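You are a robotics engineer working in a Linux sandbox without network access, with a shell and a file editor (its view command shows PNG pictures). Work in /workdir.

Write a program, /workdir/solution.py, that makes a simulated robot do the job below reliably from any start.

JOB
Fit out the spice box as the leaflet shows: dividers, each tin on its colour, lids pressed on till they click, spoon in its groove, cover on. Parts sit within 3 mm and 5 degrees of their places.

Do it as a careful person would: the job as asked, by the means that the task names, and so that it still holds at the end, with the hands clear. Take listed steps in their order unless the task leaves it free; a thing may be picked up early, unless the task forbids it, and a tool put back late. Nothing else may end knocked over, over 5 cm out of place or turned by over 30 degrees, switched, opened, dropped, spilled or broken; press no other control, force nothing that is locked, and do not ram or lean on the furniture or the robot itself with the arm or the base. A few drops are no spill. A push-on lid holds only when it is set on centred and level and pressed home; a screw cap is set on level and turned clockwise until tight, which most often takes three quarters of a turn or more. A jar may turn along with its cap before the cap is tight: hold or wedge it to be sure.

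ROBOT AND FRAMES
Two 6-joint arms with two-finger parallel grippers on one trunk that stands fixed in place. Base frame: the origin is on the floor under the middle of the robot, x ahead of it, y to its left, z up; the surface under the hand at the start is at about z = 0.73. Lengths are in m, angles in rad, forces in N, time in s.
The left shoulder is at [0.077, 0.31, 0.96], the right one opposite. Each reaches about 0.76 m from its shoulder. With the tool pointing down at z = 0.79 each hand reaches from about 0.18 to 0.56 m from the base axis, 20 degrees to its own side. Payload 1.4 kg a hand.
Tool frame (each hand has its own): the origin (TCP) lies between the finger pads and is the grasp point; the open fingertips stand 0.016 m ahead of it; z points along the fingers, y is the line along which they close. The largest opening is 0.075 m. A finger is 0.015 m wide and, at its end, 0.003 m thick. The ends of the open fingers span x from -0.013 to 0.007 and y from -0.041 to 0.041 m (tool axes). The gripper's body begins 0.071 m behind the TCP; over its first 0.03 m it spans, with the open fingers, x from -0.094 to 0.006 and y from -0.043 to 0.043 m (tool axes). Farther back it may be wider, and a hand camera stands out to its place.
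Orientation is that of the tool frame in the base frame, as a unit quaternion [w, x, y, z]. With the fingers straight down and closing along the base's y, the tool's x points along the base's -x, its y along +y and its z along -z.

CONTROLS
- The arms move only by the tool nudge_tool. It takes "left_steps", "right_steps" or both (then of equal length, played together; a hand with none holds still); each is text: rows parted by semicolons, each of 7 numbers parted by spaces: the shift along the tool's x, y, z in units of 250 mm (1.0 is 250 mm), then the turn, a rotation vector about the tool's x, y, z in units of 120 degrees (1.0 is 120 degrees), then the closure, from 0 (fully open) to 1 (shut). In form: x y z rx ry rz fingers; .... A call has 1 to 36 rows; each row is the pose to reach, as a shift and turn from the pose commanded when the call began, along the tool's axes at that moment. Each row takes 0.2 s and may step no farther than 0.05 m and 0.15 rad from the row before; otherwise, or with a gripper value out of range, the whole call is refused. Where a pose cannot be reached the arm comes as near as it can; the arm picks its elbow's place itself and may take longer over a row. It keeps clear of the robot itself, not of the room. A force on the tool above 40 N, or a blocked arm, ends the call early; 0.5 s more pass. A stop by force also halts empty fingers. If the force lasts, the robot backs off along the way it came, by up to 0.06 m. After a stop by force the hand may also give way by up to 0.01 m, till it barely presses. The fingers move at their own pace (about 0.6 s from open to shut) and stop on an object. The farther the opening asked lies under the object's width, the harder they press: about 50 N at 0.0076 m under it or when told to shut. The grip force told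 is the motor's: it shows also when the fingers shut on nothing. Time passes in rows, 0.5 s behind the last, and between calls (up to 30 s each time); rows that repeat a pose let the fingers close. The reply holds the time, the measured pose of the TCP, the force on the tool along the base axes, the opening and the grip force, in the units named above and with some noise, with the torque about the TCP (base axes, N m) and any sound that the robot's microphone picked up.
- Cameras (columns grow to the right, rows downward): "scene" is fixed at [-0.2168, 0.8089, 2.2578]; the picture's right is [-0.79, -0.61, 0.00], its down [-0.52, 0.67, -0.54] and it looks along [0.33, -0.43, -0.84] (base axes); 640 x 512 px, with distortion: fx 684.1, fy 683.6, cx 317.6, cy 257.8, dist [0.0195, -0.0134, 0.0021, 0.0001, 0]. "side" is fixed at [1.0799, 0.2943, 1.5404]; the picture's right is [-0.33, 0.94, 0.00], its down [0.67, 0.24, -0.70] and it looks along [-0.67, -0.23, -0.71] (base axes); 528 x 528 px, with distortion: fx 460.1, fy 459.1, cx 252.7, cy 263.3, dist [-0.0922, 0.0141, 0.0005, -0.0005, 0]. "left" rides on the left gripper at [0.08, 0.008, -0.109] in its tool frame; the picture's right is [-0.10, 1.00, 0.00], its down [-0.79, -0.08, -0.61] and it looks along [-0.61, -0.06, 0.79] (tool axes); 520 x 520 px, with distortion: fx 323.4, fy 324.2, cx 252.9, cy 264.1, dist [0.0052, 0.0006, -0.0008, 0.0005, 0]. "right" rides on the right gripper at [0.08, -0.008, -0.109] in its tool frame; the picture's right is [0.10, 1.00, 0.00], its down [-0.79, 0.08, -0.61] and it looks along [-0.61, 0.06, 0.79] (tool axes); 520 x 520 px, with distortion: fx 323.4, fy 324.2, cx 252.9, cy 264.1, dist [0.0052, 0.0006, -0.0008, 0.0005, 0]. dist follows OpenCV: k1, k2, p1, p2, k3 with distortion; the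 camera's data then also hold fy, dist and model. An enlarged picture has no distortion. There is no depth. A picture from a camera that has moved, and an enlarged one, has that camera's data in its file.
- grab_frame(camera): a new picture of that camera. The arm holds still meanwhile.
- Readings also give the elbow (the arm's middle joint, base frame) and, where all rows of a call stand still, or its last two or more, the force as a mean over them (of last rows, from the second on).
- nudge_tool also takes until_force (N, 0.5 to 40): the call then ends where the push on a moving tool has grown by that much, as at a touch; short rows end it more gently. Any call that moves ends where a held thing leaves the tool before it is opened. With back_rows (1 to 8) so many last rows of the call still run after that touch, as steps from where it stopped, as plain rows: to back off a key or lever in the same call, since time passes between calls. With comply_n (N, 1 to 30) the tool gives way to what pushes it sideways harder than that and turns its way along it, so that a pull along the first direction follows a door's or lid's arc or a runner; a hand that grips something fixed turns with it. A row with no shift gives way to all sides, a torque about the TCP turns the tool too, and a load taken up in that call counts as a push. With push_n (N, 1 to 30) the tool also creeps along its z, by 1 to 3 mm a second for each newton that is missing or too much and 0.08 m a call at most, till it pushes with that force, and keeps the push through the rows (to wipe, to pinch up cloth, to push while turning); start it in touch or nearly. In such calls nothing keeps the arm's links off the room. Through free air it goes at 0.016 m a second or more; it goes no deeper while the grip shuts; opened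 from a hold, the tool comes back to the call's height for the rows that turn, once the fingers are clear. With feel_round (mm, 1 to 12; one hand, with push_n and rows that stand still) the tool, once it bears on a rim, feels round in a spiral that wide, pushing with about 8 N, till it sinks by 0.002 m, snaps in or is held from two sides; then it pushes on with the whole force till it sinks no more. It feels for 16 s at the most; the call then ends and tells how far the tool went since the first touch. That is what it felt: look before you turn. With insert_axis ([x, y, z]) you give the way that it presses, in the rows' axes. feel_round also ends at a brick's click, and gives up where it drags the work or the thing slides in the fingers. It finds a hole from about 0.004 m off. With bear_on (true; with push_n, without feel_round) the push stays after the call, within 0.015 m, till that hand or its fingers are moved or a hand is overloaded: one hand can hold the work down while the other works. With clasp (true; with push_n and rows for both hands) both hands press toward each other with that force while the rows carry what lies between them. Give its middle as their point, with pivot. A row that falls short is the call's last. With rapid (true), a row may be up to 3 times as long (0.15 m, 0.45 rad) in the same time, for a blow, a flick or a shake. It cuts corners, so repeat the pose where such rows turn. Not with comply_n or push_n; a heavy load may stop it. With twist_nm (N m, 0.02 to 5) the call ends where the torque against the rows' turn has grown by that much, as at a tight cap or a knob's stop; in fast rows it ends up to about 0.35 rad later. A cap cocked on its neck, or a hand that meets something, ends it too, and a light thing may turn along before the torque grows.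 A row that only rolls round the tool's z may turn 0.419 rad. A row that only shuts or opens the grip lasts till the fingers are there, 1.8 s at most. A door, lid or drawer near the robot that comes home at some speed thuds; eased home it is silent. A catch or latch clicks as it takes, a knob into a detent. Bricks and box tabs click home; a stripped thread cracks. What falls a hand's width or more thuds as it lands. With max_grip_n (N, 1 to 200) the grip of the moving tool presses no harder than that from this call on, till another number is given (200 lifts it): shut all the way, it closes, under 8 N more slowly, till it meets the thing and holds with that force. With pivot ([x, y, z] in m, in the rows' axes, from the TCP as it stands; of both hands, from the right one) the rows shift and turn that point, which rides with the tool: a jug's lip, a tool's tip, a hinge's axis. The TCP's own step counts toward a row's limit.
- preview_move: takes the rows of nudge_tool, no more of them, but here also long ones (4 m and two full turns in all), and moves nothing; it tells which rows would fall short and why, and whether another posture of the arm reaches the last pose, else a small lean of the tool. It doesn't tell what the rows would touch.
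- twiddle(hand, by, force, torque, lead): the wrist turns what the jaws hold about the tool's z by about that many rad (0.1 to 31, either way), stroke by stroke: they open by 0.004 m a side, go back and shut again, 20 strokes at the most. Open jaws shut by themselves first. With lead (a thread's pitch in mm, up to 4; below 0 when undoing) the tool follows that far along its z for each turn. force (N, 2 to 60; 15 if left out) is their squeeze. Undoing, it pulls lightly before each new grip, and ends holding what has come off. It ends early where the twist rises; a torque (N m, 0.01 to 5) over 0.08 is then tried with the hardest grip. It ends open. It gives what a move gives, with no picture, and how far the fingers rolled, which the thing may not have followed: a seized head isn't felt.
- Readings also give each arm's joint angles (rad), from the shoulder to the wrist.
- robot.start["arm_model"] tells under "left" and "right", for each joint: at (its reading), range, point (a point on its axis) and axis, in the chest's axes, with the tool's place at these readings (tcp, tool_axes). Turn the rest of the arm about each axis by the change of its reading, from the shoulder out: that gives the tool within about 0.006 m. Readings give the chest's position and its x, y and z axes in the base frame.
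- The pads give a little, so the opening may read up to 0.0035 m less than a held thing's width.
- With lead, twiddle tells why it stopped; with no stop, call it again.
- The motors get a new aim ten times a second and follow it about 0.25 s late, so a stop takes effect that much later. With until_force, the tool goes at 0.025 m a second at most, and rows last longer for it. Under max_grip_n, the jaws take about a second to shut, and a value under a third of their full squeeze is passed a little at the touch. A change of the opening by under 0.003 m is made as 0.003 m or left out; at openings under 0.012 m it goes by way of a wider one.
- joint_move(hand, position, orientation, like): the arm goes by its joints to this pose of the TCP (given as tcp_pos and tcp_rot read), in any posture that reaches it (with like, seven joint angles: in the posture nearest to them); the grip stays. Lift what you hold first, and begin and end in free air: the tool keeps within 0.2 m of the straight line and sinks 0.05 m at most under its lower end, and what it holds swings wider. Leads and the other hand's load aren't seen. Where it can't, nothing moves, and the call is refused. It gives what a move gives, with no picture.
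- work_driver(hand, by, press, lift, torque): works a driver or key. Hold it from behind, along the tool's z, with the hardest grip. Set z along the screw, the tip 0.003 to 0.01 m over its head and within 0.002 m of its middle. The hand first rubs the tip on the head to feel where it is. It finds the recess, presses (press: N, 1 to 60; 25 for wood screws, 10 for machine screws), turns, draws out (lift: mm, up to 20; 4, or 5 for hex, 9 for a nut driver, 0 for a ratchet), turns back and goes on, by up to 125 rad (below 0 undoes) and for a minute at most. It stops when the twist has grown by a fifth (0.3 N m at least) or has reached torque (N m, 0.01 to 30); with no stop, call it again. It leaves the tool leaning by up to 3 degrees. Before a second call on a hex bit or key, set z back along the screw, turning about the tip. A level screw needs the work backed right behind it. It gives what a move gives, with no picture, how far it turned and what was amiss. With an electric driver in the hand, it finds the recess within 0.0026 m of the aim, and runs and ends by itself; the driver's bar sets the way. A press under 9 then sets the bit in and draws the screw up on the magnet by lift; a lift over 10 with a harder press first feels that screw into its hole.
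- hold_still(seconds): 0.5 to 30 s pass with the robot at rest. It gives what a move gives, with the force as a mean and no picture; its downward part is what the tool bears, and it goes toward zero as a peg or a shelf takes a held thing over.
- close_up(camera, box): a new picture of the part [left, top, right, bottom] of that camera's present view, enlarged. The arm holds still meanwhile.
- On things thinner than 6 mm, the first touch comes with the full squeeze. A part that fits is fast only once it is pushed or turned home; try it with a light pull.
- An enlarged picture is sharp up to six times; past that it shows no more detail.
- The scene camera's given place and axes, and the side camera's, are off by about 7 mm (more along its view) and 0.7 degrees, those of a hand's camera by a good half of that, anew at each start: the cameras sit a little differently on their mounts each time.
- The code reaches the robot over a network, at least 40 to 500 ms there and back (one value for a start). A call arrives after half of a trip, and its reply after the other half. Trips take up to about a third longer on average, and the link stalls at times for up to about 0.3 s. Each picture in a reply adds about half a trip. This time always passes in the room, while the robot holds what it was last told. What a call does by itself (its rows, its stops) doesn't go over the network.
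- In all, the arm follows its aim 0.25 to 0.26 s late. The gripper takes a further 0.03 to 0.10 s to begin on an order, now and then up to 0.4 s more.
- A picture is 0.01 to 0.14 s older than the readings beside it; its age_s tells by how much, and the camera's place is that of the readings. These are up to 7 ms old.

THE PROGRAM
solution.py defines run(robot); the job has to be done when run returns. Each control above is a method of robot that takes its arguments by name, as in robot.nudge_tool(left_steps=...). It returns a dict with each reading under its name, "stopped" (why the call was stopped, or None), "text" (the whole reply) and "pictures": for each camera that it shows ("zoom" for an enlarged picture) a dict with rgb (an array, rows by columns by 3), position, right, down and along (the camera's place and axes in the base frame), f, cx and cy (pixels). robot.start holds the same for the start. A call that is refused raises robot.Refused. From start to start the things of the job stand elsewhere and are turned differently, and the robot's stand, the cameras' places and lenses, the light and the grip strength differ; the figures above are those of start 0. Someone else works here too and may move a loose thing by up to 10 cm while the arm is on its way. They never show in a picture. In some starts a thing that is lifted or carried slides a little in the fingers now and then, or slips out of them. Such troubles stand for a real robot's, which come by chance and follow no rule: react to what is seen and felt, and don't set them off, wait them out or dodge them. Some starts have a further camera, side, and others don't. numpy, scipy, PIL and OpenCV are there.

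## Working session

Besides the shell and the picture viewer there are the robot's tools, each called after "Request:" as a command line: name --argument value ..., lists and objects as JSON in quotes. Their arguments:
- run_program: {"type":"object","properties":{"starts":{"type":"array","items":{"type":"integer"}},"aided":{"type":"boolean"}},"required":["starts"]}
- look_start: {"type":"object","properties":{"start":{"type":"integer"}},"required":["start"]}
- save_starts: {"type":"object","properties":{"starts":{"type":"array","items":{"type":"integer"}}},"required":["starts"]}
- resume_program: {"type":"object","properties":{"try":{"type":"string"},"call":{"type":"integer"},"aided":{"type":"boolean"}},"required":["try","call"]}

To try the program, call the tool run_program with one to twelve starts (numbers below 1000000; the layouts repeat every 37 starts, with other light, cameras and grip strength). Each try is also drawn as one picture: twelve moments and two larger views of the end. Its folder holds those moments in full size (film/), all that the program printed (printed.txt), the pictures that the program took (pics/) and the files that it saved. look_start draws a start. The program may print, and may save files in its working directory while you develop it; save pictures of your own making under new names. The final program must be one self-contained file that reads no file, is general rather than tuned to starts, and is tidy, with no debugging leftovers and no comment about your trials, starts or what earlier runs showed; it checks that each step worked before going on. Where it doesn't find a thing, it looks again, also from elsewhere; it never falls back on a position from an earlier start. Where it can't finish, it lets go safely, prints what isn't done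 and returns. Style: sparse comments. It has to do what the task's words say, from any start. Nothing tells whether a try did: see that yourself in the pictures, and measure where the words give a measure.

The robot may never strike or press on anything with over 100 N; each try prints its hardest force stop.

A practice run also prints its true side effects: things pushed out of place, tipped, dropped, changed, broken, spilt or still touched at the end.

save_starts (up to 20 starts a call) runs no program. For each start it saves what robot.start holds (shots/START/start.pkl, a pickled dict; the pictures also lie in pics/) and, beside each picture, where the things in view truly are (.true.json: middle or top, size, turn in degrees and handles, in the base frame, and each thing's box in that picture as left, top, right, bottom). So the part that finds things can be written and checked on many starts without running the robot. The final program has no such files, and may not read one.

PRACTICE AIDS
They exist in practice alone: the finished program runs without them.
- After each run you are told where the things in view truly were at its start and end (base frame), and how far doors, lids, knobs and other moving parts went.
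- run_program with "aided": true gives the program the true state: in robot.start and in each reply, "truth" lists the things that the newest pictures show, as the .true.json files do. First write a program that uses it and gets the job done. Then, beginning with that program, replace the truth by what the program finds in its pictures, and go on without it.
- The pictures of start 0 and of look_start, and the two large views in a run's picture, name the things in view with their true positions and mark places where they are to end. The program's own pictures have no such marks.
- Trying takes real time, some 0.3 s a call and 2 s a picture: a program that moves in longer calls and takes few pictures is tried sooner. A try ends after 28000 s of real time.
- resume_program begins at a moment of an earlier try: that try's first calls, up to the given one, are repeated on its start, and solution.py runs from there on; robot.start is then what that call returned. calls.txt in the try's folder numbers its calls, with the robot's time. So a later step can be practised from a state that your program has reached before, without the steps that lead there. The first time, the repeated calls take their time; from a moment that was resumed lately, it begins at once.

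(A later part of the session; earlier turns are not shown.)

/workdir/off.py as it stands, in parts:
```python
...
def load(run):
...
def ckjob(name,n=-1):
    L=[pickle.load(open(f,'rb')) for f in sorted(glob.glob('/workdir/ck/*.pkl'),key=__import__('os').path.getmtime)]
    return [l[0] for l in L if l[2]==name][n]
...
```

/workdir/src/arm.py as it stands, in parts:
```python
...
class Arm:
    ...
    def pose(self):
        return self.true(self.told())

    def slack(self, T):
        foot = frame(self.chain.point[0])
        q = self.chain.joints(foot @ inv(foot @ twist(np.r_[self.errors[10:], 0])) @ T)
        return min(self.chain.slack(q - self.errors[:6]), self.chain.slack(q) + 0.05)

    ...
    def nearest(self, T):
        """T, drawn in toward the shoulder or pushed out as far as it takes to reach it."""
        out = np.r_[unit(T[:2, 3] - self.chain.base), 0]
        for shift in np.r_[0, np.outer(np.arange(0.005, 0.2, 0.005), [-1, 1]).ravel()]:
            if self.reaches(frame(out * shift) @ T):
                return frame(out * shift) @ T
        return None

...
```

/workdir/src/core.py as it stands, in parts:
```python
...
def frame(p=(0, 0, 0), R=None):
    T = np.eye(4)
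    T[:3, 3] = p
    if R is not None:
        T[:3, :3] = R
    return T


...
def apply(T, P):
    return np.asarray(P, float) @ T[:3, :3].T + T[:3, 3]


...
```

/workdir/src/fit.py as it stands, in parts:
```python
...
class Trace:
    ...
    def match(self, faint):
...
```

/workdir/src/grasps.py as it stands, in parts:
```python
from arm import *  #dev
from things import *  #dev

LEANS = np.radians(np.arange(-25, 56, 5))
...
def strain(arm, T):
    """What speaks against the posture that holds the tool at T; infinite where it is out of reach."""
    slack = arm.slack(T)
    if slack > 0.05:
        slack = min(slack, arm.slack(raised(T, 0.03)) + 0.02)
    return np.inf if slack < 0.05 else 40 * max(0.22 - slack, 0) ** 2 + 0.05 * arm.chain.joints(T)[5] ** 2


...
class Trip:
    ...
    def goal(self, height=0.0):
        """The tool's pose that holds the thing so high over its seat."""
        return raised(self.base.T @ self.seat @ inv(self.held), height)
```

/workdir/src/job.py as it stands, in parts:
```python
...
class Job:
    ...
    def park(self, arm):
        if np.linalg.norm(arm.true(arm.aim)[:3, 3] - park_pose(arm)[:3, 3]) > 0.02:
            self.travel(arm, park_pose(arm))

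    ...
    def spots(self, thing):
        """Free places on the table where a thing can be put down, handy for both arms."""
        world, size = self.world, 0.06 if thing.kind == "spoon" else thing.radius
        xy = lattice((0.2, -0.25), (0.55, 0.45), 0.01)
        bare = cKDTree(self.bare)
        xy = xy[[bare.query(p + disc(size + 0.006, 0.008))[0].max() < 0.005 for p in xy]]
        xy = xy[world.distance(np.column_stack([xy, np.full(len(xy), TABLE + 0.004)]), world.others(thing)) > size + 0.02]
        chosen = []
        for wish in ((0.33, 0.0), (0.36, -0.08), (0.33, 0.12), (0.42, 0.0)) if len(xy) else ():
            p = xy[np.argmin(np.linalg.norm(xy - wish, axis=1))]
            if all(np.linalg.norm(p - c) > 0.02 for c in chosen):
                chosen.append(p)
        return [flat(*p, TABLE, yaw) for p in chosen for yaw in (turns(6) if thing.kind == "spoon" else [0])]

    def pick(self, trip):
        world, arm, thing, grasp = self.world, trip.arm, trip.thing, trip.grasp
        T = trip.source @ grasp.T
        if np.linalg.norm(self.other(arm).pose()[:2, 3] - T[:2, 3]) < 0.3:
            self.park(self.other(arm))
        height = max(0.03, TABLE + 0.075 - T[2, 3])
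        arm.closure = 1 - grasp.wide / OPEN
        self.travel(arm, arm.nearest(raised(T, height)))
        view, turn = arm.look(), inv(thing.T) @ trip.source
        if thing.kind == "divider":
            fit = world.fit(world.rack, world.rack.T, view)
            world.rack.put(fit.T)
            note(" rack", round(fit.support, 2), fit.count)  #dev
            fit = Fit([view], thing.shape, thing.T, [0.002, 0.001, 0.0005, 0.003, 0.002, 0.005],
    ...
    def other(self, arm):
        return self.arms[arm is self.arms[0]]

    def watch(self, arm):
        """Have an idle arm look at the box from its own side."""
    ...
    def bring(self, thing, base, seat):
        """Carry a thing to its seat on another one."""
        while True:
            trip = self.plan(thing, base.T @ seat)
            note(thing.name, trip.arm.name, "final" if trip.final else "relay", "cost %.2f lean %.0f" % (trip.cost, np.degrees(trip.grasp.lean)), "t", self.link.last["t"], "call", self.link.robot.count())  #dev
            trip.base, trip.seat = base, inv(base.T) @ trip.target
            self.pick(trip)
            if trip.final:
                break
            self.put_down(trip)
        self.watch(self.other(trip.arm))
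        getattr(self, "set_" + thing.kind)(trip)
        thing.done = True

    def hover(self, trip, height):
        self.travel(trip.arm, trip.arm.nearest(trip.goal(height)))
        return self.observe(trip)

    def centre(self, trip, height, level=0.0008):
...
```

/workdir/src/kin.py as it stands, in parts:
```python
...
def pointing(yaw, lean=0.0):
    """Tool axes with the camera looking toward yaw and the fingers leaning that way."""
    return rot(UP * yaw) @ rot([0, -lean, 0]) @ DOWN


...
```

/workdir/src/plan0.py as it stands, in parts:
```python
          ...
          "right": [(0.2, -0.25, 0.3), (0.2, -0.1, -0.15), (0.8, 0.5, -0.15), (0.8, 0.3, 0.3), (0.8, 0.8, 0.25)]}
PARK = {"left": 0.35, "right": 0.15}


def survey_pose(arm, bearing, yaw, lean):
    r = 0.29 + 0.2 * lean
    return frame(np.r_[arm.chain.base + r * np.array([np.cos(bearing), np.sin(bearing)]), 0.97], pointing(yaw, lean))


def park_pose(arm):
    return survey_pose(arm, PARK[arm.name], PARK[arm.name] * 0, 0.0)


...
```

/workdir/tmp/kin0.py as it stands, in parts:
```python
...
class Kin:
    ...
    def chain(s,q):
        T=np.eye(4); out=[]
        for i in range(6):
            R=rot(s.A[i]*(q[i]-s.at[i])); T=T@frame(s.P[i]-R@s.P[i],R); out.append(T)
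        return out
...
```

```bash
cd /workdir && cat runs/025_start0/notes.txt | cut -c1-170
```

```text
long divider left final cost 0.38 lean 0 t 74.9 call 42
 rack 0.77 337
 seen 0.83 200 -0.6 0.1 -0.2 -0.0 -0.0 -0.0
 trim 0 -0.4 -0.3 -1.3 0.1
 grip 0.0043 50.2
  obs 1.1 -3.3 54.8 -0.3 0.3 0.5 | 0.74/197 1.0 -0.1 -1.0 -0.1 0.2 0.2 | box 0.85/458 0.70/429 moved -0.7 0.1 -1.2 0.1 -0.0 0.1 | F 1.8 c 52
  obs -0.8 0.6 33.8 -0.1 0.1 0.1 | 0.85/200 1.0 0.0 -1.2 0.1 0.4 0.1 | box 0.88/493 0.70/416 moved 0.8 -0.3 -1.5 0.2 0.0 -0.1 | F -0.3 c 55
  obs 0.5 0.5 25.2 -0.1 -0.9 0.0 | 0.85/198 1.3 0.1 -1.0 0.4 -0.6 0.1 | box 0.88/479 0.69/404 moved 0.8 0.1 -1.4 0.1 0.0 -0.1 | F -0.8 c 58
  obs 0.3 -0.4 13.9 -0.0 -0.2 -0.2 | 0.83/191 1.3 0.1 -1.0 0.6 -0.7 0.0 | box 0.88/457 0.69/387 moved 0.2 0.1 -0.9 0.2 0.0 -0.0 | F 0.0 c 61
  obs 0.8 -0.3 2.4 0.0 -0.2 -0.0 | 0.83/180 2.1 0.3 -1.1 0.7 -0.8 0.1 | box 0.87/420 0.65/360 moved -0.4 0.2 -0.8 0.1 -0.0 0.1 | F -0.7 c 64
  obs 1.3 0.2 -0.6 -0.1 -1.0 -0.1 | 0.91/148 2.3 0.1 -1.6 0.8 -1.6 -0.1 | box 0.88/416 0.65/355 moved -0.6 -0.2 -1.7 0.1 -0.0 0.0 | F 4.2 c 67
  rests 0.4 0.8 -0.1 1.5 -0.0 -0.0 | 0.97/374 box 0.86/478 0.67/419 moved 0.7 -0.1 0.4 0.1 -0.0 -0.0 c 71
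first short divider left final cost 1.11 lean 15 t 133.9 call 72
 rack 0.8 259
 seen 0.92 152 -0.6 0.1 0.0 -0.0 0.0 -0.1
 trim 4 -0.3 0.2 1.1 0.2
 grip 0.0043 49.7
  obs -1.7 -2.3 53.6 0.3 -0.2 0.4 | 0.87/207 -0.8 -0.0 1.2 0.0 0.2 0.1 | box 0.83/301 0.66/370 moved -1.6 -0.1 -1.3 -0.4 0.1 0.1 | F 1.2 c 85
  obs 1.3 -0.2 35.0 0.1 -0.3 -0.0 | 0.84/198 -0.4 0.0 1.0 0.2 0.2 0.0 | box 0.80/256 0.65/345 moved 0.7 -0.2 -1.3 -0.3 0.2 -0.0 | F 2.3 c 88
  obs 1.3 -3.3 27.7 -0.3 0.0 -0.3 | 0.87/200 -1.0 0.1 1.4 0.3 0.8 -0.0 | box 0.82/249 0.66/342 moved -0.4 -0.1 -1.7 -0.4 0.2 0.0 | F 5.2 c 91
  obs -0.5 0.6 24.0 0.1 0.4 -0.1 | 0.91/205 -1.1 0.2 1.5 0.5 1.3 -0.1 | box 0.82/270 0.65/333 moved -0.1 0.2 -0.9 -0.2 0.2 -0.0 | F 0.9 c 94
  obs 0.4 0.1 14.9 0.1 -0.1 -0.0 | 0.93/207 -0.9 0.3 1.5 0.6 1.1 -0.1 | box 0.69/229 0.63/323 moved 0.7 0.0 -1.1 -0.2 0.1 -0.2 | F 1.5 c 97
  obs 0.6 -0.3 6.3 0.5 0.4 0.5 | 0.91/199 -1.0 0.4 2.0 0.7 1.0 -0.0 | box 0.50/162 0.61/310 moved -0.2 -1.1 -1.2 0.3 -0.2 -0.4 | F 1.1 c 100
  obs 1.6 -0.9 0.4 0.4 0.2 0.1 | 0.98/157 -0.9 0.4 3.0 0.8 0.7 -0.0 | box 0.52/155 0.62/311 moved -0.2 -1.4 -1.2 0.5 -0.2 0.2 | F 3.5 c 103
  rests -0.0 0.1 -0.2 1.3 0.1 -0.2 | 0.95/269 box 0.83/293 0.61/354 moved 0.5 2.5 0.6 -0.2 0.1 0.3 c 107
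second short divider left final cost 0.89 lean 10 t 201.3 call 108
 rack 0.68 185
 seen 0.91 151 -0.4 0.0 0.1 -0.0 0.0 -0.1
 trim 3 -0.6 -0.5 0.0 0.1
 grip 0.0043 50.7
  obs -1.6 0.0 53.5 0.3 -0.4 0.5 | 0.94/222 0.7 0.1 1.3 -0.1 0.3 -0.0 | box 0.83/327 0.69/377 moved -0.0 0.4 -1.1 -0.4 0.1 0.0 | F 1.9 c 119
  obs 0.6 -1.0 35.5 -0.0 -0.1 -0.1 | 0.87/206 0.6 0.1 1.4 0.0 0.4 -0.0 | box 0.82/299 0.65/327 moved -0.1 0.3 -1.3 -0.4 0.1 0.1 | F 1.5 c 122
  obs 4.2 1.8 27.0 0.6 -0.8 0.1 | 0.90/207 0.5 0.1 1.6 0.2 0.7 -0.0 | box 0.79/261 0.58/303 moved 0.5 -0.6 -1.6 -0.5 -0.0 -0.0 | F 6.5 c 125
  obs -0.3 0.2 21.3 0.3 -1.4 -0.1 | 0.93/210 0.5 0.2 1.6 0.3 0.8 -0.1 | box 0.80/268 0.57/293 moved 0.2 0.1 -0.4 -0.3 0.0 -0.0 | F -0.7 c 128
  obs -0.7 -0.2 9.9 0.4 -0.4 -0.1 | 0.94/212 0.6 0.3 1.6 0.5 0.8 -0.1 | box 0.77/230 0.57/284 moved -1.4 0.4 -0.5 -0.3 0.0 0.2 | F -0.2 c 131
  obs -0.7 -0.2 0.1 0.4 -0.2 -0.1 | 1.00/160 0.6 0.3 1.8 0.5 0.6 -0.1 | box 0.76/206 0.60/305 moved -0.5 0.0 -0.7 -0.3 0.0 -0.0 | F 2.4 c 134
  rests -0.0 0.8 -0.0 2.4 0.0 -0.1 | 0.97/278 box 0.80/309 0.61/358 moved 0.2 0.3 0.5 -0.2 0.1 0.0 c 138
red tin right relay cost 0.00 lean 0 t 260.0 call 139
 seen 0.66 98 0.9 -1.3 -1.0 0.0 -0.0 -0.0
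 trim 5 -0.1 -0.6 -0.2 -0.2
 grip 0.0451 49.8
red tin left final cost 0.57 lean 20 t 293.0 call 153
 seen 0.77 118 -1.7 1.1 -1.7 0.0 0.0 0.0
 trim 1 0.2 -0.5 0.3 0.1
 grip 0.0451 50.1
```

```bash
cd /workdir && cat > lg.py <<'E'
"""lg.py run from to : calls of a run, numbered as in notes"""
import sys,pickle,re
run,a,b=sys.argv[1],int(sys.argv[2]),int(sys.argv[3])
import glob; d=glob.glob(f'/workdir/runs/{run}*')[0]
L=pickle.load(open(d+'/log.pkl','rb')); tot=len([l for l in open(d+'/calls.txt') if l[0].isdigit()]); base=int(open(d+'/calls.txt').read().split('\n')[-2].split()[0])-(len(L)-1)
for i,(name,k,r,t) in enumerate(L):
    if a<=i+base<=b and 't' in r and name not in('grab_frame','close_up'):
        h='right' if 'right_steps' in k or k.get('hand')=='right' else 'left'
        extra=[l for l in r.get('text','').split('\n') if not re.match(r'(t:|left_|right_|chest|left joints|right joints|truth)',l)]
        print(i+base,name[:5],h[0],len(k.get(h+'_steps','').split(';')),r['t'],r[h+'_tcp_pos'],r[h+'_wrist_force'],r[h+'_opening'],[round(v,2) for v in r[h+'_joint angles']] if len(sys.argv)>4 else '',*extra)
E
./py lg.py 025 150 170 j
```

```text
150 nudge r 14 285.5 [0.293, -0.1428, 0.8339] [0.7, -0.2, 2.2] 0.0451 [0.58, 0.34, 0.0, 2.03, 0.76, 1.56, 0.05]
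151 nudge r 18 289.9 [0.2925, -0.1429, 0.775] [-1.3, -0.1, 2.0] 0.0451 [0.58, 0.49, 0.0, 2.11, 0.54, 1.56, 0.06]
152 nudge r 2 291.3 [0.2929, -0.1424, 0.7748] [-1.2, -0.2, 1.3] 0.0551 [0.58, 0.49, 0.0, 2.11, 0.54, 1.56, 0.06]
153 nudge r 5 293.0 [0.2936, -0.1424, 0.8053] [0.5, -0.2, -1.9] 0.0551 [0.58, 0.41, 0.0, 2.07, 0.65, 1.56, 0.05]
154 nudge r 10 296.4 [0.3534, -0.2535, 0.9699] [-3.2, -1.3, -0.4] 0.0551 [0.14, 0.24, 0.0, 1.59, 1.29, 1.57, 0.13]
155 nudge l 20 300.8 [0.289, -0.1548, 0.8383] [0.3, -0.3, 1.8] 0.0662 [1.11, 0.82, 0.0, 1.24, 0.69, 1.58, 0.04] left hand out of reach, approached as far as the arm can: row 18 (row 18: the arm would meet the other arm; short by 0.02 m and 0.0 rad)
156 joint l 1 301.8 [0.2896, -0.1558, 0.838] [-1.2, 2.1, -1.2] 0.0662 [1.11, 0.82, 0.0, 1.24, 0.68, 1.58, 0.04]
158 nudge l 17 306.5 [0.2872, -0.1583, 0.7886] [-0.5, 0.3, 2.5] 0.0662 [1.11, 0.89, 0.0, 1.32, 0.53, 1.58, 0.03]
159 nudge l 2 307.7 [0.2869, -0.1583, 0.7855] [-3.0, 6.0, 1.3] 0.0662 [1.11, 0.9, 0.0, 1.32, 0.53, 1.58, 0.03]
160 nudge l 2 309.5 [0.2868, -0.1591, 0.7858] [1.3, -2.8, 3.6] 0.0451 [1.11, 0.9, 0.0, 1.32, 0.52, 1.58, 0.04]
161 nudge l 5 311.3 [0.2882, -0.1601, 0.8] [0.1, -0.5, -3.5] 0.0451 [1.11, 0.88, 0.0, 1.29, 0.56, 1.58, 0.04]
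162 nudge r 16 312.9 [0.3517, -0.2503, 0.971] [2.8, 0.3, -0.4] 0.0751 [0.15, 0.23, 0.0, 1.59, 1.29, 1.57, 0.13] right hand out of reach, approached as far as the arm can: row 1 (row 1: the arm would meet the other arm; short by 0.004 m and 0.052 rad)
163 joint r 1 313.8 [0.3515, -0.2506, 0.9708] [-0.6, -0.1, -0.2] 0.0751 [0.15, 0.24, 0.0, 1.59, 1.29, 1.57, 0.13]
164 nudge l 18 314.8 [0.2872, -0.1568, 0.806] [-0.3, 0.7, -4.6] 0.0451 [1.11, 0.87, 0.0, 1.28, 0.6, 1.58, 0.04] left hand out of reach, approached as far as the arm can: row 1 (row 1: the arm would meet the other arm; short by 0.019 m and 0.0 rad)
```

```bash
cd /workdir && ./py - <<'E'
from off import *
J=ckjob('2')
for a in J.arms:
    for r in (.16,.19,.22):
        print(a.name,r,[(z,round(a.slack(frame(np.r_[a.chain.base+[r,0],z],pointing(0,l))),2)) for z in (1.0,1.05,1.1,1.15) for l in (0,.4)])
print(J.arms[0].chain.range, J.arms[0].chain.point, J.arms[0].chain.tip[:3,3], J.world.wall)
E
```

```text
left 0.16 [(1.0, np.float64(0.13)), (1.0, np.float64(0.36)), (1.05, np.float64(-0.06)), (1.05, np.float64(0.2)), (1.1, np.float64(-0.26)), (1.1, np.float64(0.02)), (1.15, np.float64(-0.49)), (1.15, np.float64(-0.17))]
left 0.19 [(1.0, np.float64(0.16)), (1.0, np.float64(0.43)), (1.05, np.float64(-0.04)), (1.05, np.float64(0.25)), (1.1, np.float64(-0.25)), (1.1, np.float64(0.07)), (1.15, np.float64(-0.49)), (1.15, np.float64(-0.13))]
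left 0.22 [(1.0, np.float64(0.17)), (1.0, np.float64(0.46)), (1.05, np.float64(-0.03)), (1.05, np.float64(0.3)), (1.1, np.float64(-0.25)), (1.1, np.float64(0.11)), (1.15, np.float64(-0.53)), (1.15, np.float64(-0.1))]
right 0.16 [(1.0, np.float64(0.12)), (1.0, np.float64(0.36)), (1.05, np.float64(-0.08)), (1.05, np.float64(0.19)), (1.1, np.float64(-0.28)), (1.1, np.float64(0.01)), (1.15, np.float64(-0.51)), (1.15, np.float64(-0.18))]
right 0.19 [(1.0, np.float64(0.14)), (1.0, np.float64(0.42)), (1.05, np.float64(-0.06)), (1.05, np.float64(0.24)), (1.1, np.float64(-0.27)), (1.1, np.float64(0.06)), (1.15, np.float64(-0.52)), (1.15, np.float64(-0.14))]
right 0.22 [(1.0, np.float64(0.15)), (1.0, np.float64(0.46)), (1.05, np.float64(-0.05)), (1.05, np.float64(0.29)), (1.1, np.float64(-0.27)), (1.1, np.float64(0.1)), (1.15, np.float64(-0.55)), (1.15, np.float64(-0.11))]
[[-2.6  3. ]
 [-1.5  2.1]
 [ 0.   3.1]
 [-1.5  1.5]
 [ 0.   3.1]
 [-2.1  2.1]] [[0.1 0.3 0.9]
 [0.1 0.3 1. ]
 [0.3 0.3 1. ]
 [0.6 0.3 1. ]
 [0.7 0.3 1.1]
 [0.7 0.3 1. ]] [0.8 0.3 1. ] -0.4359999999999995
```

```bash
cd /workdir && ./py - <<'E'
s=open('src/plan0.py').read()
s=s.replace('''PARK = {"left": 0.35, "right": 0.15}
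''','''PARK = {"left": (0.27, 0.43, 1.0), "right": (0.29, -0.31, 1.0)}
''').replace('''    return survey_pose(arm, PARK[arm.name], PARK[arm.name] * 0, 0.0)''','''    return frame(PARK[arm.name], pointing(0, 0.1))''')
open('src/plan0.py','w').write(s)
s=open('src/grasps.py').read()
s=s.replace('''    slack = arm.slack(T)
    if slack > 0.05:''','''    idle = PARK["right" if arm.name == "left" else "left"]
    if np.linalg.norm(apply(T, [[0, 0, 0], [0.08, 0, -0.11], [0, 0, -0.2]])[:, :2] - idle[:2], axis=1).min() < 0.2:
        return np.inf
    slack = arm.slack(T)
    if slack > 0.05:''').replace("from things import *  #dev","from things import *  #dev\nfrom plan0 import *  #dev")
open('src/grasps.py','w').write(s)
s=open('src/job.py').read()
s=s.replace('''        if np.linalg.norm(self.other(arm).pose()[:2, 3] - T[:2, 3]) < 0.3:
            self.park(self.other(arm))
''','''        mate = self.other(arm)
        if min(np.linalg.norm(mate.pose()[:2, 3] - P[:2, 3]) for P in (T, trip.target)) < 0.27 or mate.pose()[2, 3] < 0.93:
            self.park(mate)
''')
s=s.replace('''        self.watch(self.other(trip.arm))
        getattr''','''        getattr''')
s=s.replace('''trip.arm.nearest(trip.goal(height)))
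''','''trip.arm.nearest(trip.goal(height)))
        self.watch(self.other(trip.arm))
''')
s=s.replace("((0.33, 0.0), (0.36, -0.08), (0.33, 0.12), (0.42, 0.0))","((0.33, 0.02), (0.38, -0.06), (0.33, 0.12), (0.42, 0.0))")
open('src/job.py','w').write(s)
E
```

```text
(no output)
```

Request:
resume_program --try "025_start0" --call 139 --aided false

```text
start 0: the program ran to its end; ended at 1025 s after 460 calls; force stops 1, the hardest at 40 N; side effects: none; picture: runs/026_start0/film.png
truly, at the start (base frame, m): spice box middle [0.515, 0.132, 0.749], turned -97.0 degrees; long divider middle [0.387, 0.411, 0.749], turned -75.0 degrees; short divider middle [0.355, 0.402, 0.749], turned -75.0 degrees; short divider middle [0.322, 0.393, 0.749], turned -75.0 degrees; cardamom tin middle [0.441, -0.033, 0.751], turned -157.0 degrees; ginger tin middle [0.277, -0.081, 0.751], turned -19.0 degrees; cinnamon tin middle [0.477, -0.176, 0.751], turned -102.0 degrees; cloves tin middle [0.352, -0.193, 0.751], turned 137.0 degrees; pepper tin middle [0.421, -0.284, 0.751], turned -115.0 degrees; fennel tin middle [0.362, -0.037, 0.751], turned 23.0 degrees; steel spice spoon middle [0.339, 0.245, 0.733], turned 124.0 degrees; spice box cover middle [0.528, 0.37, 0.768], turned -88.0 degrees; tin lid middle [0.555, -0.028, 0.742], turned 154.0 degrees; tin lid middle [0.39, -0.114, 0.742], turned -167.0 degrees; tin lid middle [0.335, -0.327, 0.742], turned -169.0 degrees; tin lid middle [0.687, -0.237, 0.742], turned -78.0 degrees
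truly, at the end (base frame, m): spice box middle [0.516, 0.132, 0.749], turned -97.0 degrees; long divider middle [0.534, 0.13, 0.753], turned 83.0 degrees; short divider middle [0.53, 0.101, 0.753], turned 173.0 degrees; short divider middle [0.537, 0.16, 0.753], turned 173.0 degrees; cardamom tin middle [0.573, 0.183, 0.761], turned -164.0 degrees; ginger tin middle [0.567, 0.122, 0.761], turned 25.0 degrees; cinnamon tin middle [0.56, 0.063, 0.761], turned -77.0 degrees; cloves tin middle [0.509, 0.194, 0.761], turned 160.0 degrees; pepper tin middle [0.509, 0.138, 0.761], turned -52.0 degrees; fennel tin middle [0.501, 0.078, 0.761], turned 11.0 degrees; steel spice spoon middle [0.339, 0.245, 0.733], turned 124.0 degrees; spice box cover middle [0.528, 0.37, 0.768], turned -88.0 degrees; tin lid middle [0.538, 0.127, 0.794], turned 157.0 degrees; tin lid middle [0.573, 0.183, 0.787], turned -115.0 degrees; tin lid middle [0.56, 0.057, 0.79], turned -99.0 degrees; tin lid middle [0.687, -0.237, 0.742], turned -78.0 degrees
restored, off by 0.0003
3@178 4@209 5@251 6@282 7@330 8@378 9@436 10@486 11@535 12@589     ~~~~~~~^^^^^^^^^^^^^^^^^
  File "/workdir/src/job.py", line 224, in bring
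    self.pick(trip)
    ~~~~~~~~~^^^^^^
  File "/workdir/src/job.py", line 163, in pick
    raise Trouble(f"the {thing.name} was missed")
arm.Trouble: the lid was missed
```

```bash
cd /workdir && cat runs/026_start0/notes.txt | cut -c1-170
```

```text
red tin right relay cost 0.00 lean 0 t 260.0 call 139
 seen 0.68 101 0.5 0.3 -0.5 0.0 -0.0 -0.0
 trim 2 -0.4 -0.0 0.3 -0.2
 grip 0.0451 49.9
red tin left final cost 0.57 lean 20 t 294.5 call 151
 seen 0.77 118 -2.3 -0.6 -1.3 -0.0 -0.0 -0.0
 trim 2 0.0 -0.3 0.8 -0.1
 grip 0.0451 50.7
  obs -3.8 0.7 59.5 0.2 0.6 1.1 | 0.68/152 0.5 0.1 1.8 0.0 -0.5 -0.1 | box 0.86/169 0.61/308 moved 2.3 -0.5 -0.9 -0.2 -0.3 -0.4 | F -0.1 c 163
  obs 1.4 -1.4 35.6 0.1 -0.1 -0.1 | 0.71/153 0.7 0.1 1.7 -0.0 -0.7 -0.1 | box 0.79/163 0.61/303 moved -2.4 0.1 -1.8 -0.2 -0.0 0.3 | F 1.5 c 166
  trim 0 0.5 0.8 1.8 0.0
  obs -0.1 2.2 7.3 -0.6 1.1 0.4 | 0.46/83 -1.4 0.1 3.4 -0.1 -0.5 -0.1 | box 0.56/116 0.59/277 moved 0.2 -2.6 -0.7 0.8 -0.1 -0.4 | F 1.3 c 169
  trim 1 -0.4 -0.5 2.2 -0.2
  obs -0.8 -1.1 0.1 -0.9 2.0 0.8 | 0.50/76 -2.7 -0.1 3.5 -0.2 0.7 -0.1 | box 0.52/105 0.58/271 moved 1.1 1.3 -0.9 0.3 -0.7 -0.7 | F 1.1 c 173
  rests 0.8 -2.3 -0.7 -0.3 0.0 -0.0 | 0.66/164 box 0.72/196 0.56/296 moved 0.9 0.6 -0.4 -0.3 -0.2 0.7 c 177
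yellow tin left final cost 0.36 lean 15 t 340.1 call 178
 seen 0.67 103 0.9 0.7 -1.1 0.0 0.0 -0.0
 trim 1 0.4 -0.2 -0.5 0.1
 grip 0.0454 49.8
  obs -1.2 -1.0 61.8 0.3 -1.3 -0.7 | 0.62/140 1.4 0.5 0.4 0.5 -1.7 0.1 | box 0.76/207 0.59/291 moved -1.0 0.8 -0.8 -0.3 0.1 0.3 | F 0.2 c 189
  obs -1.5 -0.4 30.7 0.0 0.0 0.0 | 0.57/127 1.9 0.7 0.3 0.6 -1.8 0.1 | box 0.73/197 0.58/278 moved -0.6 0.3 -0.3 -0.3 0.2 0.0 | F 0.3 c 192
  trim 2 -0.7 0.0 1.8 -0.1
  obs 1.1 0.1 5.9 0.1 -0.5 0.2 | 0.60/112 2.6 0.9 -0.2 0.8 -2.1 0.1 | box 0.66/160 0.59/281 moved 0.6 -0.5 -1.6 -0.3 0.1 -0.1 | F 1.8 c 197
  trim 4 0.6 -0.5 6.0 -0.1
  obs 2.1 -1.4 -0.5 -0.3 -0.9 -0.1 | 0.60/104 3.2 0.9 -0.6 0.8 -2.6 0.1 | box 0.70/170 0.59/282 moved -1.2 0.3 -1.3 -0.3 0.2 0.2 | F 2.0 c 204
  rests 0.0 -1.7 -0.9 -0.3 -0.2 0.0 | 0.65/168 box 0.71/211 0.59/315 moved 0.6 -0.2 -1.0 -0.5 0.3 -0.1 c 208
green tin left final cost 0.38 lean 15 t 390.9 call 209
 seen 0.77 117 -1.0 0.6 -1.6 0.0 -0.0 -0.0
 trim 6 -2.0 0.9 -2.2 -0.1
 grip 0.0454 49.6
  obs -5.8 -2.2 54.5 -0.6 0.8 0.7 | 0.69/166 -3.5 0.1 -1.9 -0.1 0.0 -0.1 | box 0.72/229 0.62/296 moved 1.6 0.4 0.7 0.1 0.1 -0.2 | F -1.5 c 225
  obs 2.6 -1.2 35.8 -0.1 -0.1 -0.3 | 0.65/150 -3.4 0.1 -2.1 -0.0 0.1 -0.1 | box 0.73/213 0.62/291 moved -2.3 -0.3 -1.1 -0.2 0.1 0.2 | F 1.4 c 228
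  trim 6 -3.1 1.0 3.5 -0.1
  obs 0.6 0.3 7.4 -0.0 -0.1 0.0 | 0.52/100 -3.2 0.1 -2.2 0.0 -0.0 -0.1 | box 0.73/194 0.60/277 moved 0.6 -0.4 -1.4 -0.2 0.1 -0.1 | F 1.3 c 237
  trim 6 0.7 0.1 5.8 0.0
  obs -0.5 -1.4 -0.9 -0.3 0.3 -0.1 | 0.57/91 -3.6 0.2 -2.3 0.0 0.3 -0.1 | box 0.74/196 0.60/279 moved -0.0 0.1 -1.1 -0.2 0.2 -0.1 | F 4.2 c 246
  rests -0.2 -1.6 -1.0 -0.3 -0.2 0.0 | 0.73/182 box 0.67/220 0.56/286 moved -1.0 0.7 0.7 -0.1 0.2 0.1 c 250
blue tin left final cost 0.21 lean 10 t 453.8 call 251
 seen 0.8 121 0.0 1.1 -2.1 -0.1 -0.0 0.0
 trim 1 0.5 0.1 -0.6 -0.0
 grip 0.0456 49.8
  obs -3.9 3.3 63.7 0.3 -0.1 0.7 | 0.69/148 0.8 0.3 0.4 0.1 -0.7 -0.0 | box 0.83/151 0.57/247 moved 3.0 -1.0 -1.1 -0.2 0.0 -0.2 | F -0.6 c 262
  obs 0.3 -1.0 33.9 -0.1 0.3 -0.2 | 0.64/133 0.6 0.3 0.4 0.1 -0.5 -0.0 | box 0.82/132 0.55/236 moved -1.0 0.1 -1.1 -0.2 0.1 0.2 | F 0.1 c 265
  trim 0 0.1 0.2 -0.1 0.2
  obs 2.2 -0.3 5.8 -0.1 0.0 -0.2 | 0.62/114 0.7 0.2 -0.1 0.1 -0.3 -0.0 | box 0.81/128 0.51/212 moved -1.0 0.4 -1.9 -0.1 0.2 0.2 | F 2.3 c 268
  trim 6 -0.3 0.7 4.6 -0.2
  obs 3.0 0.5 -0.3 0.0 -0.1 0.2 | 0.65/108 0.3 0.1 0.3 -0.0 -0.3 -0.0 | box 0.84/145 0.51/210 moved 0.3 0.0 -1.3 -0.1 0.1 -0.1 | F 1.9 c 277
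  rests 3.5 0.5 -0.5 -0.2 -0.4 0.0 | 0.75/193 box 0.74/147 0.54/233 moved 1.7 -0.1 0.3 -0.1 -0.0 -0.2 c 281
black tin right relay cost 0.00 lean 0 t 504.8 call 282
 seen 0.67 99 0.9 0.7 0.4 -0.0 -0.0 -0.0
 trim 6 1.0 0.3 -0.5 0.1
 grip 0.0454 50.0
black tin left final cost 0.03 lean 5 t 544.5 call 298
 seen 0.69 104 -0.6 -0.9 -1.8 -0.1 -0.0 -0.0
 trim 3 0.4 0.7 0.1 0.0
 grip 0.0454 50.2
  obs -1.6 -1.9 62.3 -0.2 -0.2 -0.0 | 0.71/158 0.1 0.2 1.2 -0.0 -0.9 0.0 | box 0.65/224 0.57/238 moved -1.2 0.1 -0.6 -0.1 0.1 0.1 | F 1.2 c 311
  obs -0.2 -1.1 34.2 -0.1 0.0 0.0 | 0.69/151 0.2 0.2 1.2 0.0 -1.0 0.0 | box 0.69/246 0.56/236 moved -0.9 0.4 -1.1 -0.1 0.1 0.2 | F -0.6 c 314
  trim 0 0.3 0.5 1.0 -0.1
  obs 1.6 -0.4 5.4 -0.2 0.3 0.4 | 0.64/120 0.3 0.2 0.9 0.0 -1.0 0.0 | box 0.56/180 0.55/231 moved -0.0 -0.4 -1.1 0.1 0.2 -0.3 | F 2.6 c 317
  trim 5 0.2 -0.7 5.3 -0.1
  obs 1.4 0.3 -1.1 -0.1 0.4 0.1 | 0.64/110 0.5 0.1 0.6 -0.0 -1.0 0.0 | box 0.54/165 0.55/231 moved 0.8 -0.4 -1.0 0.2 0.3 -0.1 | F 4.4 c 325
  rests 0.5 -0.3 -0.7 -0.3 -0.3 0.0 | 0.68/170 box 0.65/242 0.56/247 moved 0.2 0.8 0.4 -0.0 0.1 0.3 c 329
purple tin right relay cost 0.00 lean 0 t 596.6 call 330
 seen 0.68 101 1.5 -0.6 -0.9 0.0 -0.0 0.0
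 trim 2 -0.5 -0.3 0.7 -0.0
 grip 0.0456 49.9
purple tin left final cost 0.17 lean 5 t 631.6 call 342
 seen 0.65 98 0.3 -1.1 -1.8 -0.1 -0.0 -0.0
 trim 4 0.1 0.3 0.2 0.0
 grip 0.0456 49.8
  obs -0.7 1.1 63.7 0.1 -0.3 0.7 | 0.72/142 0.8 0.2 1.8 0.0 -1.0 0.0 | box 0.79/284 0.54/231 moved 1.0 -0.3 -1.2 -0.0 0.0 -0.1 | F -0.4 c 356
  obs 2.9 -1.0 34.7 -0.2 -0.1 -0.1 | 0.61/120 1.2 0.1 1.6 -0.0 -1.2 0.0 | box 0.78/277 0.54/222 moved -2.1 0.4 -1.4 0.0 -0.0 0.3 | F 1.7 c 359
  trim 3 0.1 -0.6 4.2 -0.1
  obs -0.4 0.3 5.6 -0.1 0.8 0.2 | 0.65/106 0.9 0.1 1.4 0.0 -0.8 0.0 | box 0.73/242 0.53/212 moved 0.4 0.1 -1.5 0.1 -0.1 -0.1 | F 1.4 c 365
  trim 5 0.2 -0.1 2.7 0.1
  obs -1.7 -1.3 0.8 -0.5 1.0 -0.0 | 0.67/94 0.9 0.1 1.5 -0.0 -0.9 0.0 | box 0.72/232 0.51/205 moved -0.0 -0.1 -1.6 0.1 0.1 0.0 | F 2.1 c 373
  rests -1.8 -1.3 -0.8 -0.1 -0.1 0.0 | 0.71/169 box 0.74/269 0.51/226 moved 0.4 0.0 0.0 0.1 0.1 -0.0 c 377
lid right relay cost 0.00 lean 0 t 689.0 call 378
 seen 0.91 68 2.7 -1.1 1.6 -0.0 -0.0 0.0
 trim 0 0.5 0.6 -0.5 0.1
 grip 0.0135 50.4
lid left final cost 0.62 lean 20 t 721.5 call 388
 seen 0.92 69 0.3 -0.2 0.5 -0.0 -0.0 0.0
 trim 0 -0.0 0.2 -0.1 0.0
 grip 0.0135 49.6
  obs -6.3 -1.3 44.5 -0.1 2.0 -0.7 | 0.61/61 -3.7 0.4 1.8 0.1 0.9 0.0 | box 0.85/69 0.58/218 moved 0.3 -0.5 0.1 0.0 0.2 -0.1 | F -0.2 c 398
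  tin 0.5 116 0.1 0.2 -0.6 -0.0 -0.0 0.0
  obs 4.4 4.7 9.3 -0.0 -2.3 -0.3 | 0.71/64 -0.4 0.2 -0.4 0.2 -1.6 0.0 | box 0.79/42 0.55/212 moved 5.1 -2.1 -0.6 -0.1 0.2 0.1 | F 2.3 c 401
  trim 6 0.1 -0.8 3.2 0.0
  obs -0.6 0.6 6.1 -1.0 -1.0 0.1 | 0.63/59 -2.3 0.6 1.2 0.2 -1.2 0.0 | box 0.67/36 0.54/210 moved -0.2 -1.5 1.6 -0.2 0.0 -0.2 | F 3.5 c 409
  push None [('t', 762.5)]
  obs 1.1 1.0 5.1 -1.0 0.3 0.2 | 0.49/45 -3.0 0.6 1.4 0.2 0.1 0.0 | box 0.66/35 0.57/223 moved -0.7 -1.9 1.3 -0.0 0.1 0.1 | F 8.7 c 412
  push None [('t', 765.6)]
  obs 3.6 0.7 3.8 -1.1 0.5 -0.1 | 0.49/45 -2.7 0.6 1.2 0.2 0.2 0.0 | box 0.79/38 0.57/221 moved -0.1 -1.8 1.0 0.2 0.3 0.2 | F 12.8 c 415
  push None [('t', 768.6)]
  obs 4.3 1.0 3.9 -0.7 -1.0 0.2 | 0.40/38 -2.6 0.8 1.4 0.3 -0.7 0.0 | box 0.66/31 0.53/204 moved -0.6 0.8 -1.0 -0.0 0.1 -0.2 | F 19.2 c 418
  push None [('t', 771.7)]
  obs 8.0 0.3 2.2 -0.6 -1.5 -0.1 | 0.32/29 -2.5 1.1 1.6 0.3 -0.7 0.0 | box 0.68/25 0.54/209 moved -1.3 -1.8 -1.1 -0.1 0.2 0.3 | F 20.9 c 421
  push None [('t', 774.8)]
  obs 14.0 -1.1 -1.5 -0.6 -2.5 -0.4 | 0.33/15 -0.6 1.3 0.8 0.4 -1.6 0.0 | box 0.74/25 0.55/210 moved -2.0 -3.5 -1.0 -0.1 0.3 0.4 | F 27.2 c 424
  push None [('t', 777.9)]
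  obs 26.4 -1.1 -10.1 -0.4 -2.5 0.3 | 0.23/13 1.4 1.4 -0.4 0.4 -2.1 0.0 | box 0.79/23 0.52/194 moved -3.9 -10.7 2.0 -0.0 0.1 -0.7 | F 30.0 c 427
  push None [('t', 781.0)]
  obs 27.7 -5.8 -10.5 -0.5 -2.2 0.3 | 0.34/13 0.2 1.4 0.4 0.4 -1.8 0.0 | box 0.85/22 0.53/198 moved -5.4 -1.8 -0.2 -0.1 0.2 -0.0 | F 34.8 c 430
  rests -3.9 1.7 -4.0 -1.1 0.1 -0.0 | 0.22/20 box 0.53/51 0.54/215 moved 8.2 -2.0 -1.2 -0.1 0.1 0.3 c 435
lid left final cost 1.23 lean 25 t 790.3 call 436
 seen 0.92 69 -1.0 0.6 -1.9 0.0 -0.0 0.0
 trim 6 1.9 -1.7 1.6 -0.0
 grip 0.0132 50.2
  obs 0.8 2.4 44.7 0.1 0.2 1.3 | 0.66/61 3.6 -0.1 1.0 -0.2 -1.1 -0.0 | box 0.56/51 0.25/95 moved 1.0 -3.8 -0.1 0.2 -0.0 -0.6 | F 0.9 c 452
  tin 0.29 69 0.5 -0.1 0.1 -0.0 0.0 -0.0
  obs 1.0 -2.1 12.4 0.3 -1.4 -0.4 | 0.48/44 3.3 0.1 1.9 -0.1 -2.7 -0.0 | box 0.59/51 0.28/106 moved -0.6 0.3 -0.9 -0.1 -0.2 0.4 | F 2.1 c 455
  trim 1 0.2 0.2 1.9 0.1
  obs -1.4 -0.9 11.2 0.7 -0.5 -0.1 | 0.51/44 2.0 0.2 2.6 0.0 -2.0 -0.0 | box 0.61/53 0.25/97 moved 0.0 0.2 -0.1 -0.1 -0.3 -0.0 | F 1.6 c 458
  push None [('t', 830.6)]
  obs -0.8 -0.8 6.8 0.8 -0.8 -0.0 | 0.51/44 2.4 0.2 2.4 0.1 -2.3 -0.0 | box 0.54/44 0.25/96 moved 0.3 -0.5 -0.2 -0.1 -0.2 -0.0 | F 3.2 c 461
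  push None [('t', 833.7)]
  obs 1.7 -0.3 5.1 0.9 -0.7 -0.1 | 0.52/47 2.1 0.2 2.5 0.2 -1.6 -0.0 | box 0.58/41 0.25/94 moved 0.4 -1.2 0.2 -0.3 -0.3 0.2 | F 11.6 c 464
  push None [('t', 836.8)]
  obs 5.3 -0.6 3.7 0.8 -0.5 0.1 | 0.55/50 3.1 -0.0 1.7 0.2 -0.7 -0.0 | box 0.52/36 0.26/96 moved -0.8 3.0 -0.7 0.2 -0.2 -0.0 | F 20.0 c 467
  push None [('t', 839.9)]
  obs 2.1 -3.9 1.7 0.6 -0.1 0.2 | 0.47/43 2.5 0.1 1.9 0.3 0.1 -0.0 | box 0.45/35 0.24/90 moved -1.5 3.6 0.1 -0.0 -0.0 -0.3 | F 26.3 c 470
  push None [('t', 843.0)]
  obs -2.8 -6.9 -1.1 0.3 1.4 1.0 | 0.56/36 0.9 0.2 2.8 0.3 1.1 -0.0 | box 0.59/47 0.26/97 moved -3.6 3.9 -1.6 0.4 0.2 -0.6 | F 28.9 c 473
  push None [('t', 846.1)]
  obs -8.7 -6.1 -6.8 0.6 2.8 0.4 | 0.67/31 0.3 0.3 3.0 0.3 2.2 -0.0 | box 0.43/35 0.26/97 moved 2.9 3.9 1.6 0.4 -0.1 0.5 | F 34.5 c 476
  push stopped in row 5 (left hand): the force on the tool passed its limit at 40 N (the readings are from after the stop); the commanded pose is now the measured one [('
  obs -8.7 -11.8 2.9 0.5 0.8 0.5 | 0.54/52 1.2 0.2 2.5 0.3 1.5 -0.0 | box 0.48/50 0.27/96 moved -4.0 6.5 1.1 0.3 -0.1 -0.1 | F 15.8 c 479
  rests 3.8 -0.5 1.8 0.4 -0.5 -0.0 | 0.23/34 box 0.65/91 0.34/120 moved 6.0 4.0 0.2 -0.1 -0.1 0.3 c 485
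lid left final cost 0.43 lean 15 t 858.1 call 486
 seen 0.92 69 -0.6 2.6 -2.1 0.0 0.0 0.0
 trim 6 1.0 -0.6 1.0 -0.0
 grip 0.0132 50.0
  obs -5.4 1.0 46.3 0.0 -0.6 -0.3 | 0.74/67 2.9 0.1 2.2 0.2 -1.5 -0.0 | box 0.70/86 0.53/204 moved 0.7 5.3 0.4 0.2 -0.1 -0.2 | F 1.1 c 502
  tin 0.55 115 0.3 0.7 -0.6 -0.0 -0.0 -0.0
  obs 0.4 -1.0 11.4 0.3 1.1 -0.2 | 0.71/60 2.0 0.1 2.8 0.2 -0.8 -0.0 | box 0.79/81 0.52/196 moved -0.1 -1.2 0.4 0.2 -0.3 -0.0 | F 1.9 c 505
  trim 1 -0.1 0.4 0.9 0.1
  obs 1.3 -1.1 10.3 0.3 0.8 -0.2 | 0.74/64 2.3 0.1 2.6 0.2 -1.0 -0.0 | box 0.81/79 0.51/190 moved 0.1 0.1 0.6 0.2 -0.2 0.0 | F 0.4 c 508
  push None [('t', 899.3)]
  obs 1.1 -1.1 6.6 0.3 0.6 -0.1 | 0.70/62 2.0 0.2 3.0 0.2 -1.2 -0.0 | box 0.78/76 0.50/187 moved 0.1 -0.1 0.3 0.2 -0.2 -0.0 | F 2.2 c 511
  push None [('t', 902.4)]
  obs 0.5 -0.6 1.2 0.4 -0.1 -0.1 | 0.62/55 2.3 0.3 3.1 0.2 -2.0 -0.0 | box 0.79/86 0.51/192 moved -0.5 0.4 0.4 0.2 -0.3 0.1 | F 6.8 c 514
  push None [('t', 905.5)]
  obs 0.8 -0.8 1.0 0.3 0.0 -0.1 | 0.65/56 2.2 0.3 3.1 0.2 -1.8 -0.0 | box 0.80/85 0.51/191 moved -0.6 -0.3 -1.3 0.1 -0.3 0.1 | F 11.6 c 517
  push None [('t', 908.5)]
  obs 4.2 -0.4 -1.5 0.4 1.8 0.1 | 0.59/41 1.5 0.2 3.3 0.2 -0.4 -0.0 | box 0.74/69 0.50/188 moved 1.1 -3.7 -0.4 0.7 -0.4 -0.3 | F 16.0 c 520
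  push None [('t', 911.6), ('heard', 'snap')]
  obs 0.8 -0.1 -0.7 0.3 -0.1 -0.0 | 0.56/48 -1.4 0.4 5.0 0.2 -1.7 -0.0 | box 0.62/60 0.51/191 moved -0.1 -0.1 -1.2 -0.0 -0.2 0.2 | F 24.0 c 523
  push None [('t', 914.7)]
  obs 4.4 1.0 -3.0 0.3 1.6 0.1 | 0.53/20 -4.1 0.6 7.1 0.2 -0.0 -0.0 | box 0.56/48 0.50/189 moved 0.9 -6.9 0.7 -0.0 -0.2 -0.1 | F 28.2 c 526
  push None [('t', 917.8)]
  obs 10.8 1.7 -7.3 0.2 1.9 0.2 | 0.56/14 -3.4 0.5 6.7 0.2 0.2 -0.0 | box 0.64/49 0.51/190 moved 0.6 -6.5 0.1 -0.1 -0.1 -0.1 | F 29.8 c 529
  rests 3.6 -0.1 0.3 2.1 -0.6 0.0 | 0.50/73 box 0.53/53 0.49/187 moved -1.9 -2.2 -0.7 -0.1 -0.1 0.4 c 534
lid right final cost 0.87 lean 25 t 926.7 call 535
 seen 0.89 67 -0.3 -3.5 0.6 -0.0 -0.0 0.0
 trim 6 -4.0 0.9 -1.1 0.1
 grip 0.0135 50.5
  obs -13.2 -9.5 40.5 -0.1 0.7 0.4 | 0.35/36 -4.1 -0.5 -1.5 -1.1 0.6 0.1 | box 0.23/75 0.47/178 moved -7.6 1.7 0.5 -0.1 0.1 -0.4 | F 0.1 c 551
  tin 0.28 60 0.7 0.2 -0.0 -0.0 -0.0 -0.0
  obs -10.9 0.0 8.6 -0.5 0.6 -1.0 | 0.38/40 -5.5 -0.6 -0.1 -1.1 0.4 0.2 | box 0.26/86 0.46/169 moved -0.3 7.9 0.5 -0.3 0.1 0.3 | F 1.7 c 554
  trim 6 -0.4 -0.7 -1.2 0.0
  obs -3.0 5.1 8.6 -0.6 -2.7 -0.4 | 0.44/45 -5.1 -0.7 -0.4 -1.1 0.1 0.2 | box 0.29/98 0.45/167 moved 0.1 6.1 0.4 -0.5 -0.0 0.3 | F -1.6 c 562
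  push None [('t', 974.0)]
  obs -7.9 9.6 8.7 -1.0 -1.4 -0.5 | 0.47/47 -4.9 -0.7 -0.8 -1.0 1.0 0.1 | box 0.45/153 0.45/161 moved -1.2 6.1 -1.7 -0.6 0.4 0.1 | F 8.0 c 565
  push None [('t', 977.2)]
  obs -9.8 17.1 5.5 -0.2 -0.5 -0.5 | 0.48/50 -5.5 -0.7 -0.5 -1.0 1.7 0.1 | box 0.41/137 0.48/165 moved 4.3 7.0 0.8 0.2 0.2 0.0 | F 12.5 c 568
  push None [('t', 980.3)]
  obs -10.6 16.3 4.9 -0.3 -0.9 -0.4 | 0.40/37 -6.5 -0.6 0.4 -1.1 2.4 0.1 | box 0.38/128 0.52/170 moved -1.0 -0.1 -0.4 -0.3 -0.2 -0.1 | F 17.5 c 571
  push None [('t', 983.3)]
  obs -9.2 17.4 2.5 -0.5 0.8 -0.2 | 0.40/38 -6.9 -0.5 -0.1 -1.1 4.4 0.1 | box 0.34/113 0.49/161 moved 1.2 0.0 -0.3 -0.5 -0.2 -0.0 | F 20.7 c 574
  push None [('t', 986.5)]
  obs -7.1 18.4 2.6 -0.5 2.4 0.1 | 0.33/30 -8.4 -0.3 1.2 -1.2 6.4 0.1 | box 0.36/119 0.46/147 moved 0.5 -0.8 -1.0 -0.3 0.0 -0.2 | F 24.8 c 577
  push None [('t', 989.5)]
  obs -1.9 21.3 -1.7 -0.2 0.1 0.4 | 0.30/21 -7.0 -0.2 0.5 -1.2 4.6 0.1 | box 0.29/97 0.48/157 moved 1.7 -0.4 -0.5 -0.3 0.0 -0.1 | F 28.9 c 580
  push None [('t', 992.8)]
  obs 2.6 22.8 -8.7 -0.2 0.3 0.2 | 0.35/20 -6.2 -0.2 -0.2 -1.2 4.7 0.1 | box 0.35/116 0.48/158 moved 3.8 -1.9 0.3 -0.4 -0.0 0.1 | F 29.1 c 583
  rests 1.5 4.4 -3.8 -0.2 0.1 0.0 | 0.24/22 box 0.49/169 0.46/165 moved -0.7 -1.8 0.7 0.2 -0.1 0.1 c 588
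lid right relay cost 0.03 lean 5 t 1002.1 call 589
 seen 0.92 68 -0.2 1.4 1.4 -0.0 -0.0 0.0
 trim 6 -1.8 0.7 -0.9 0.3
 grip 0.0 35.0
```

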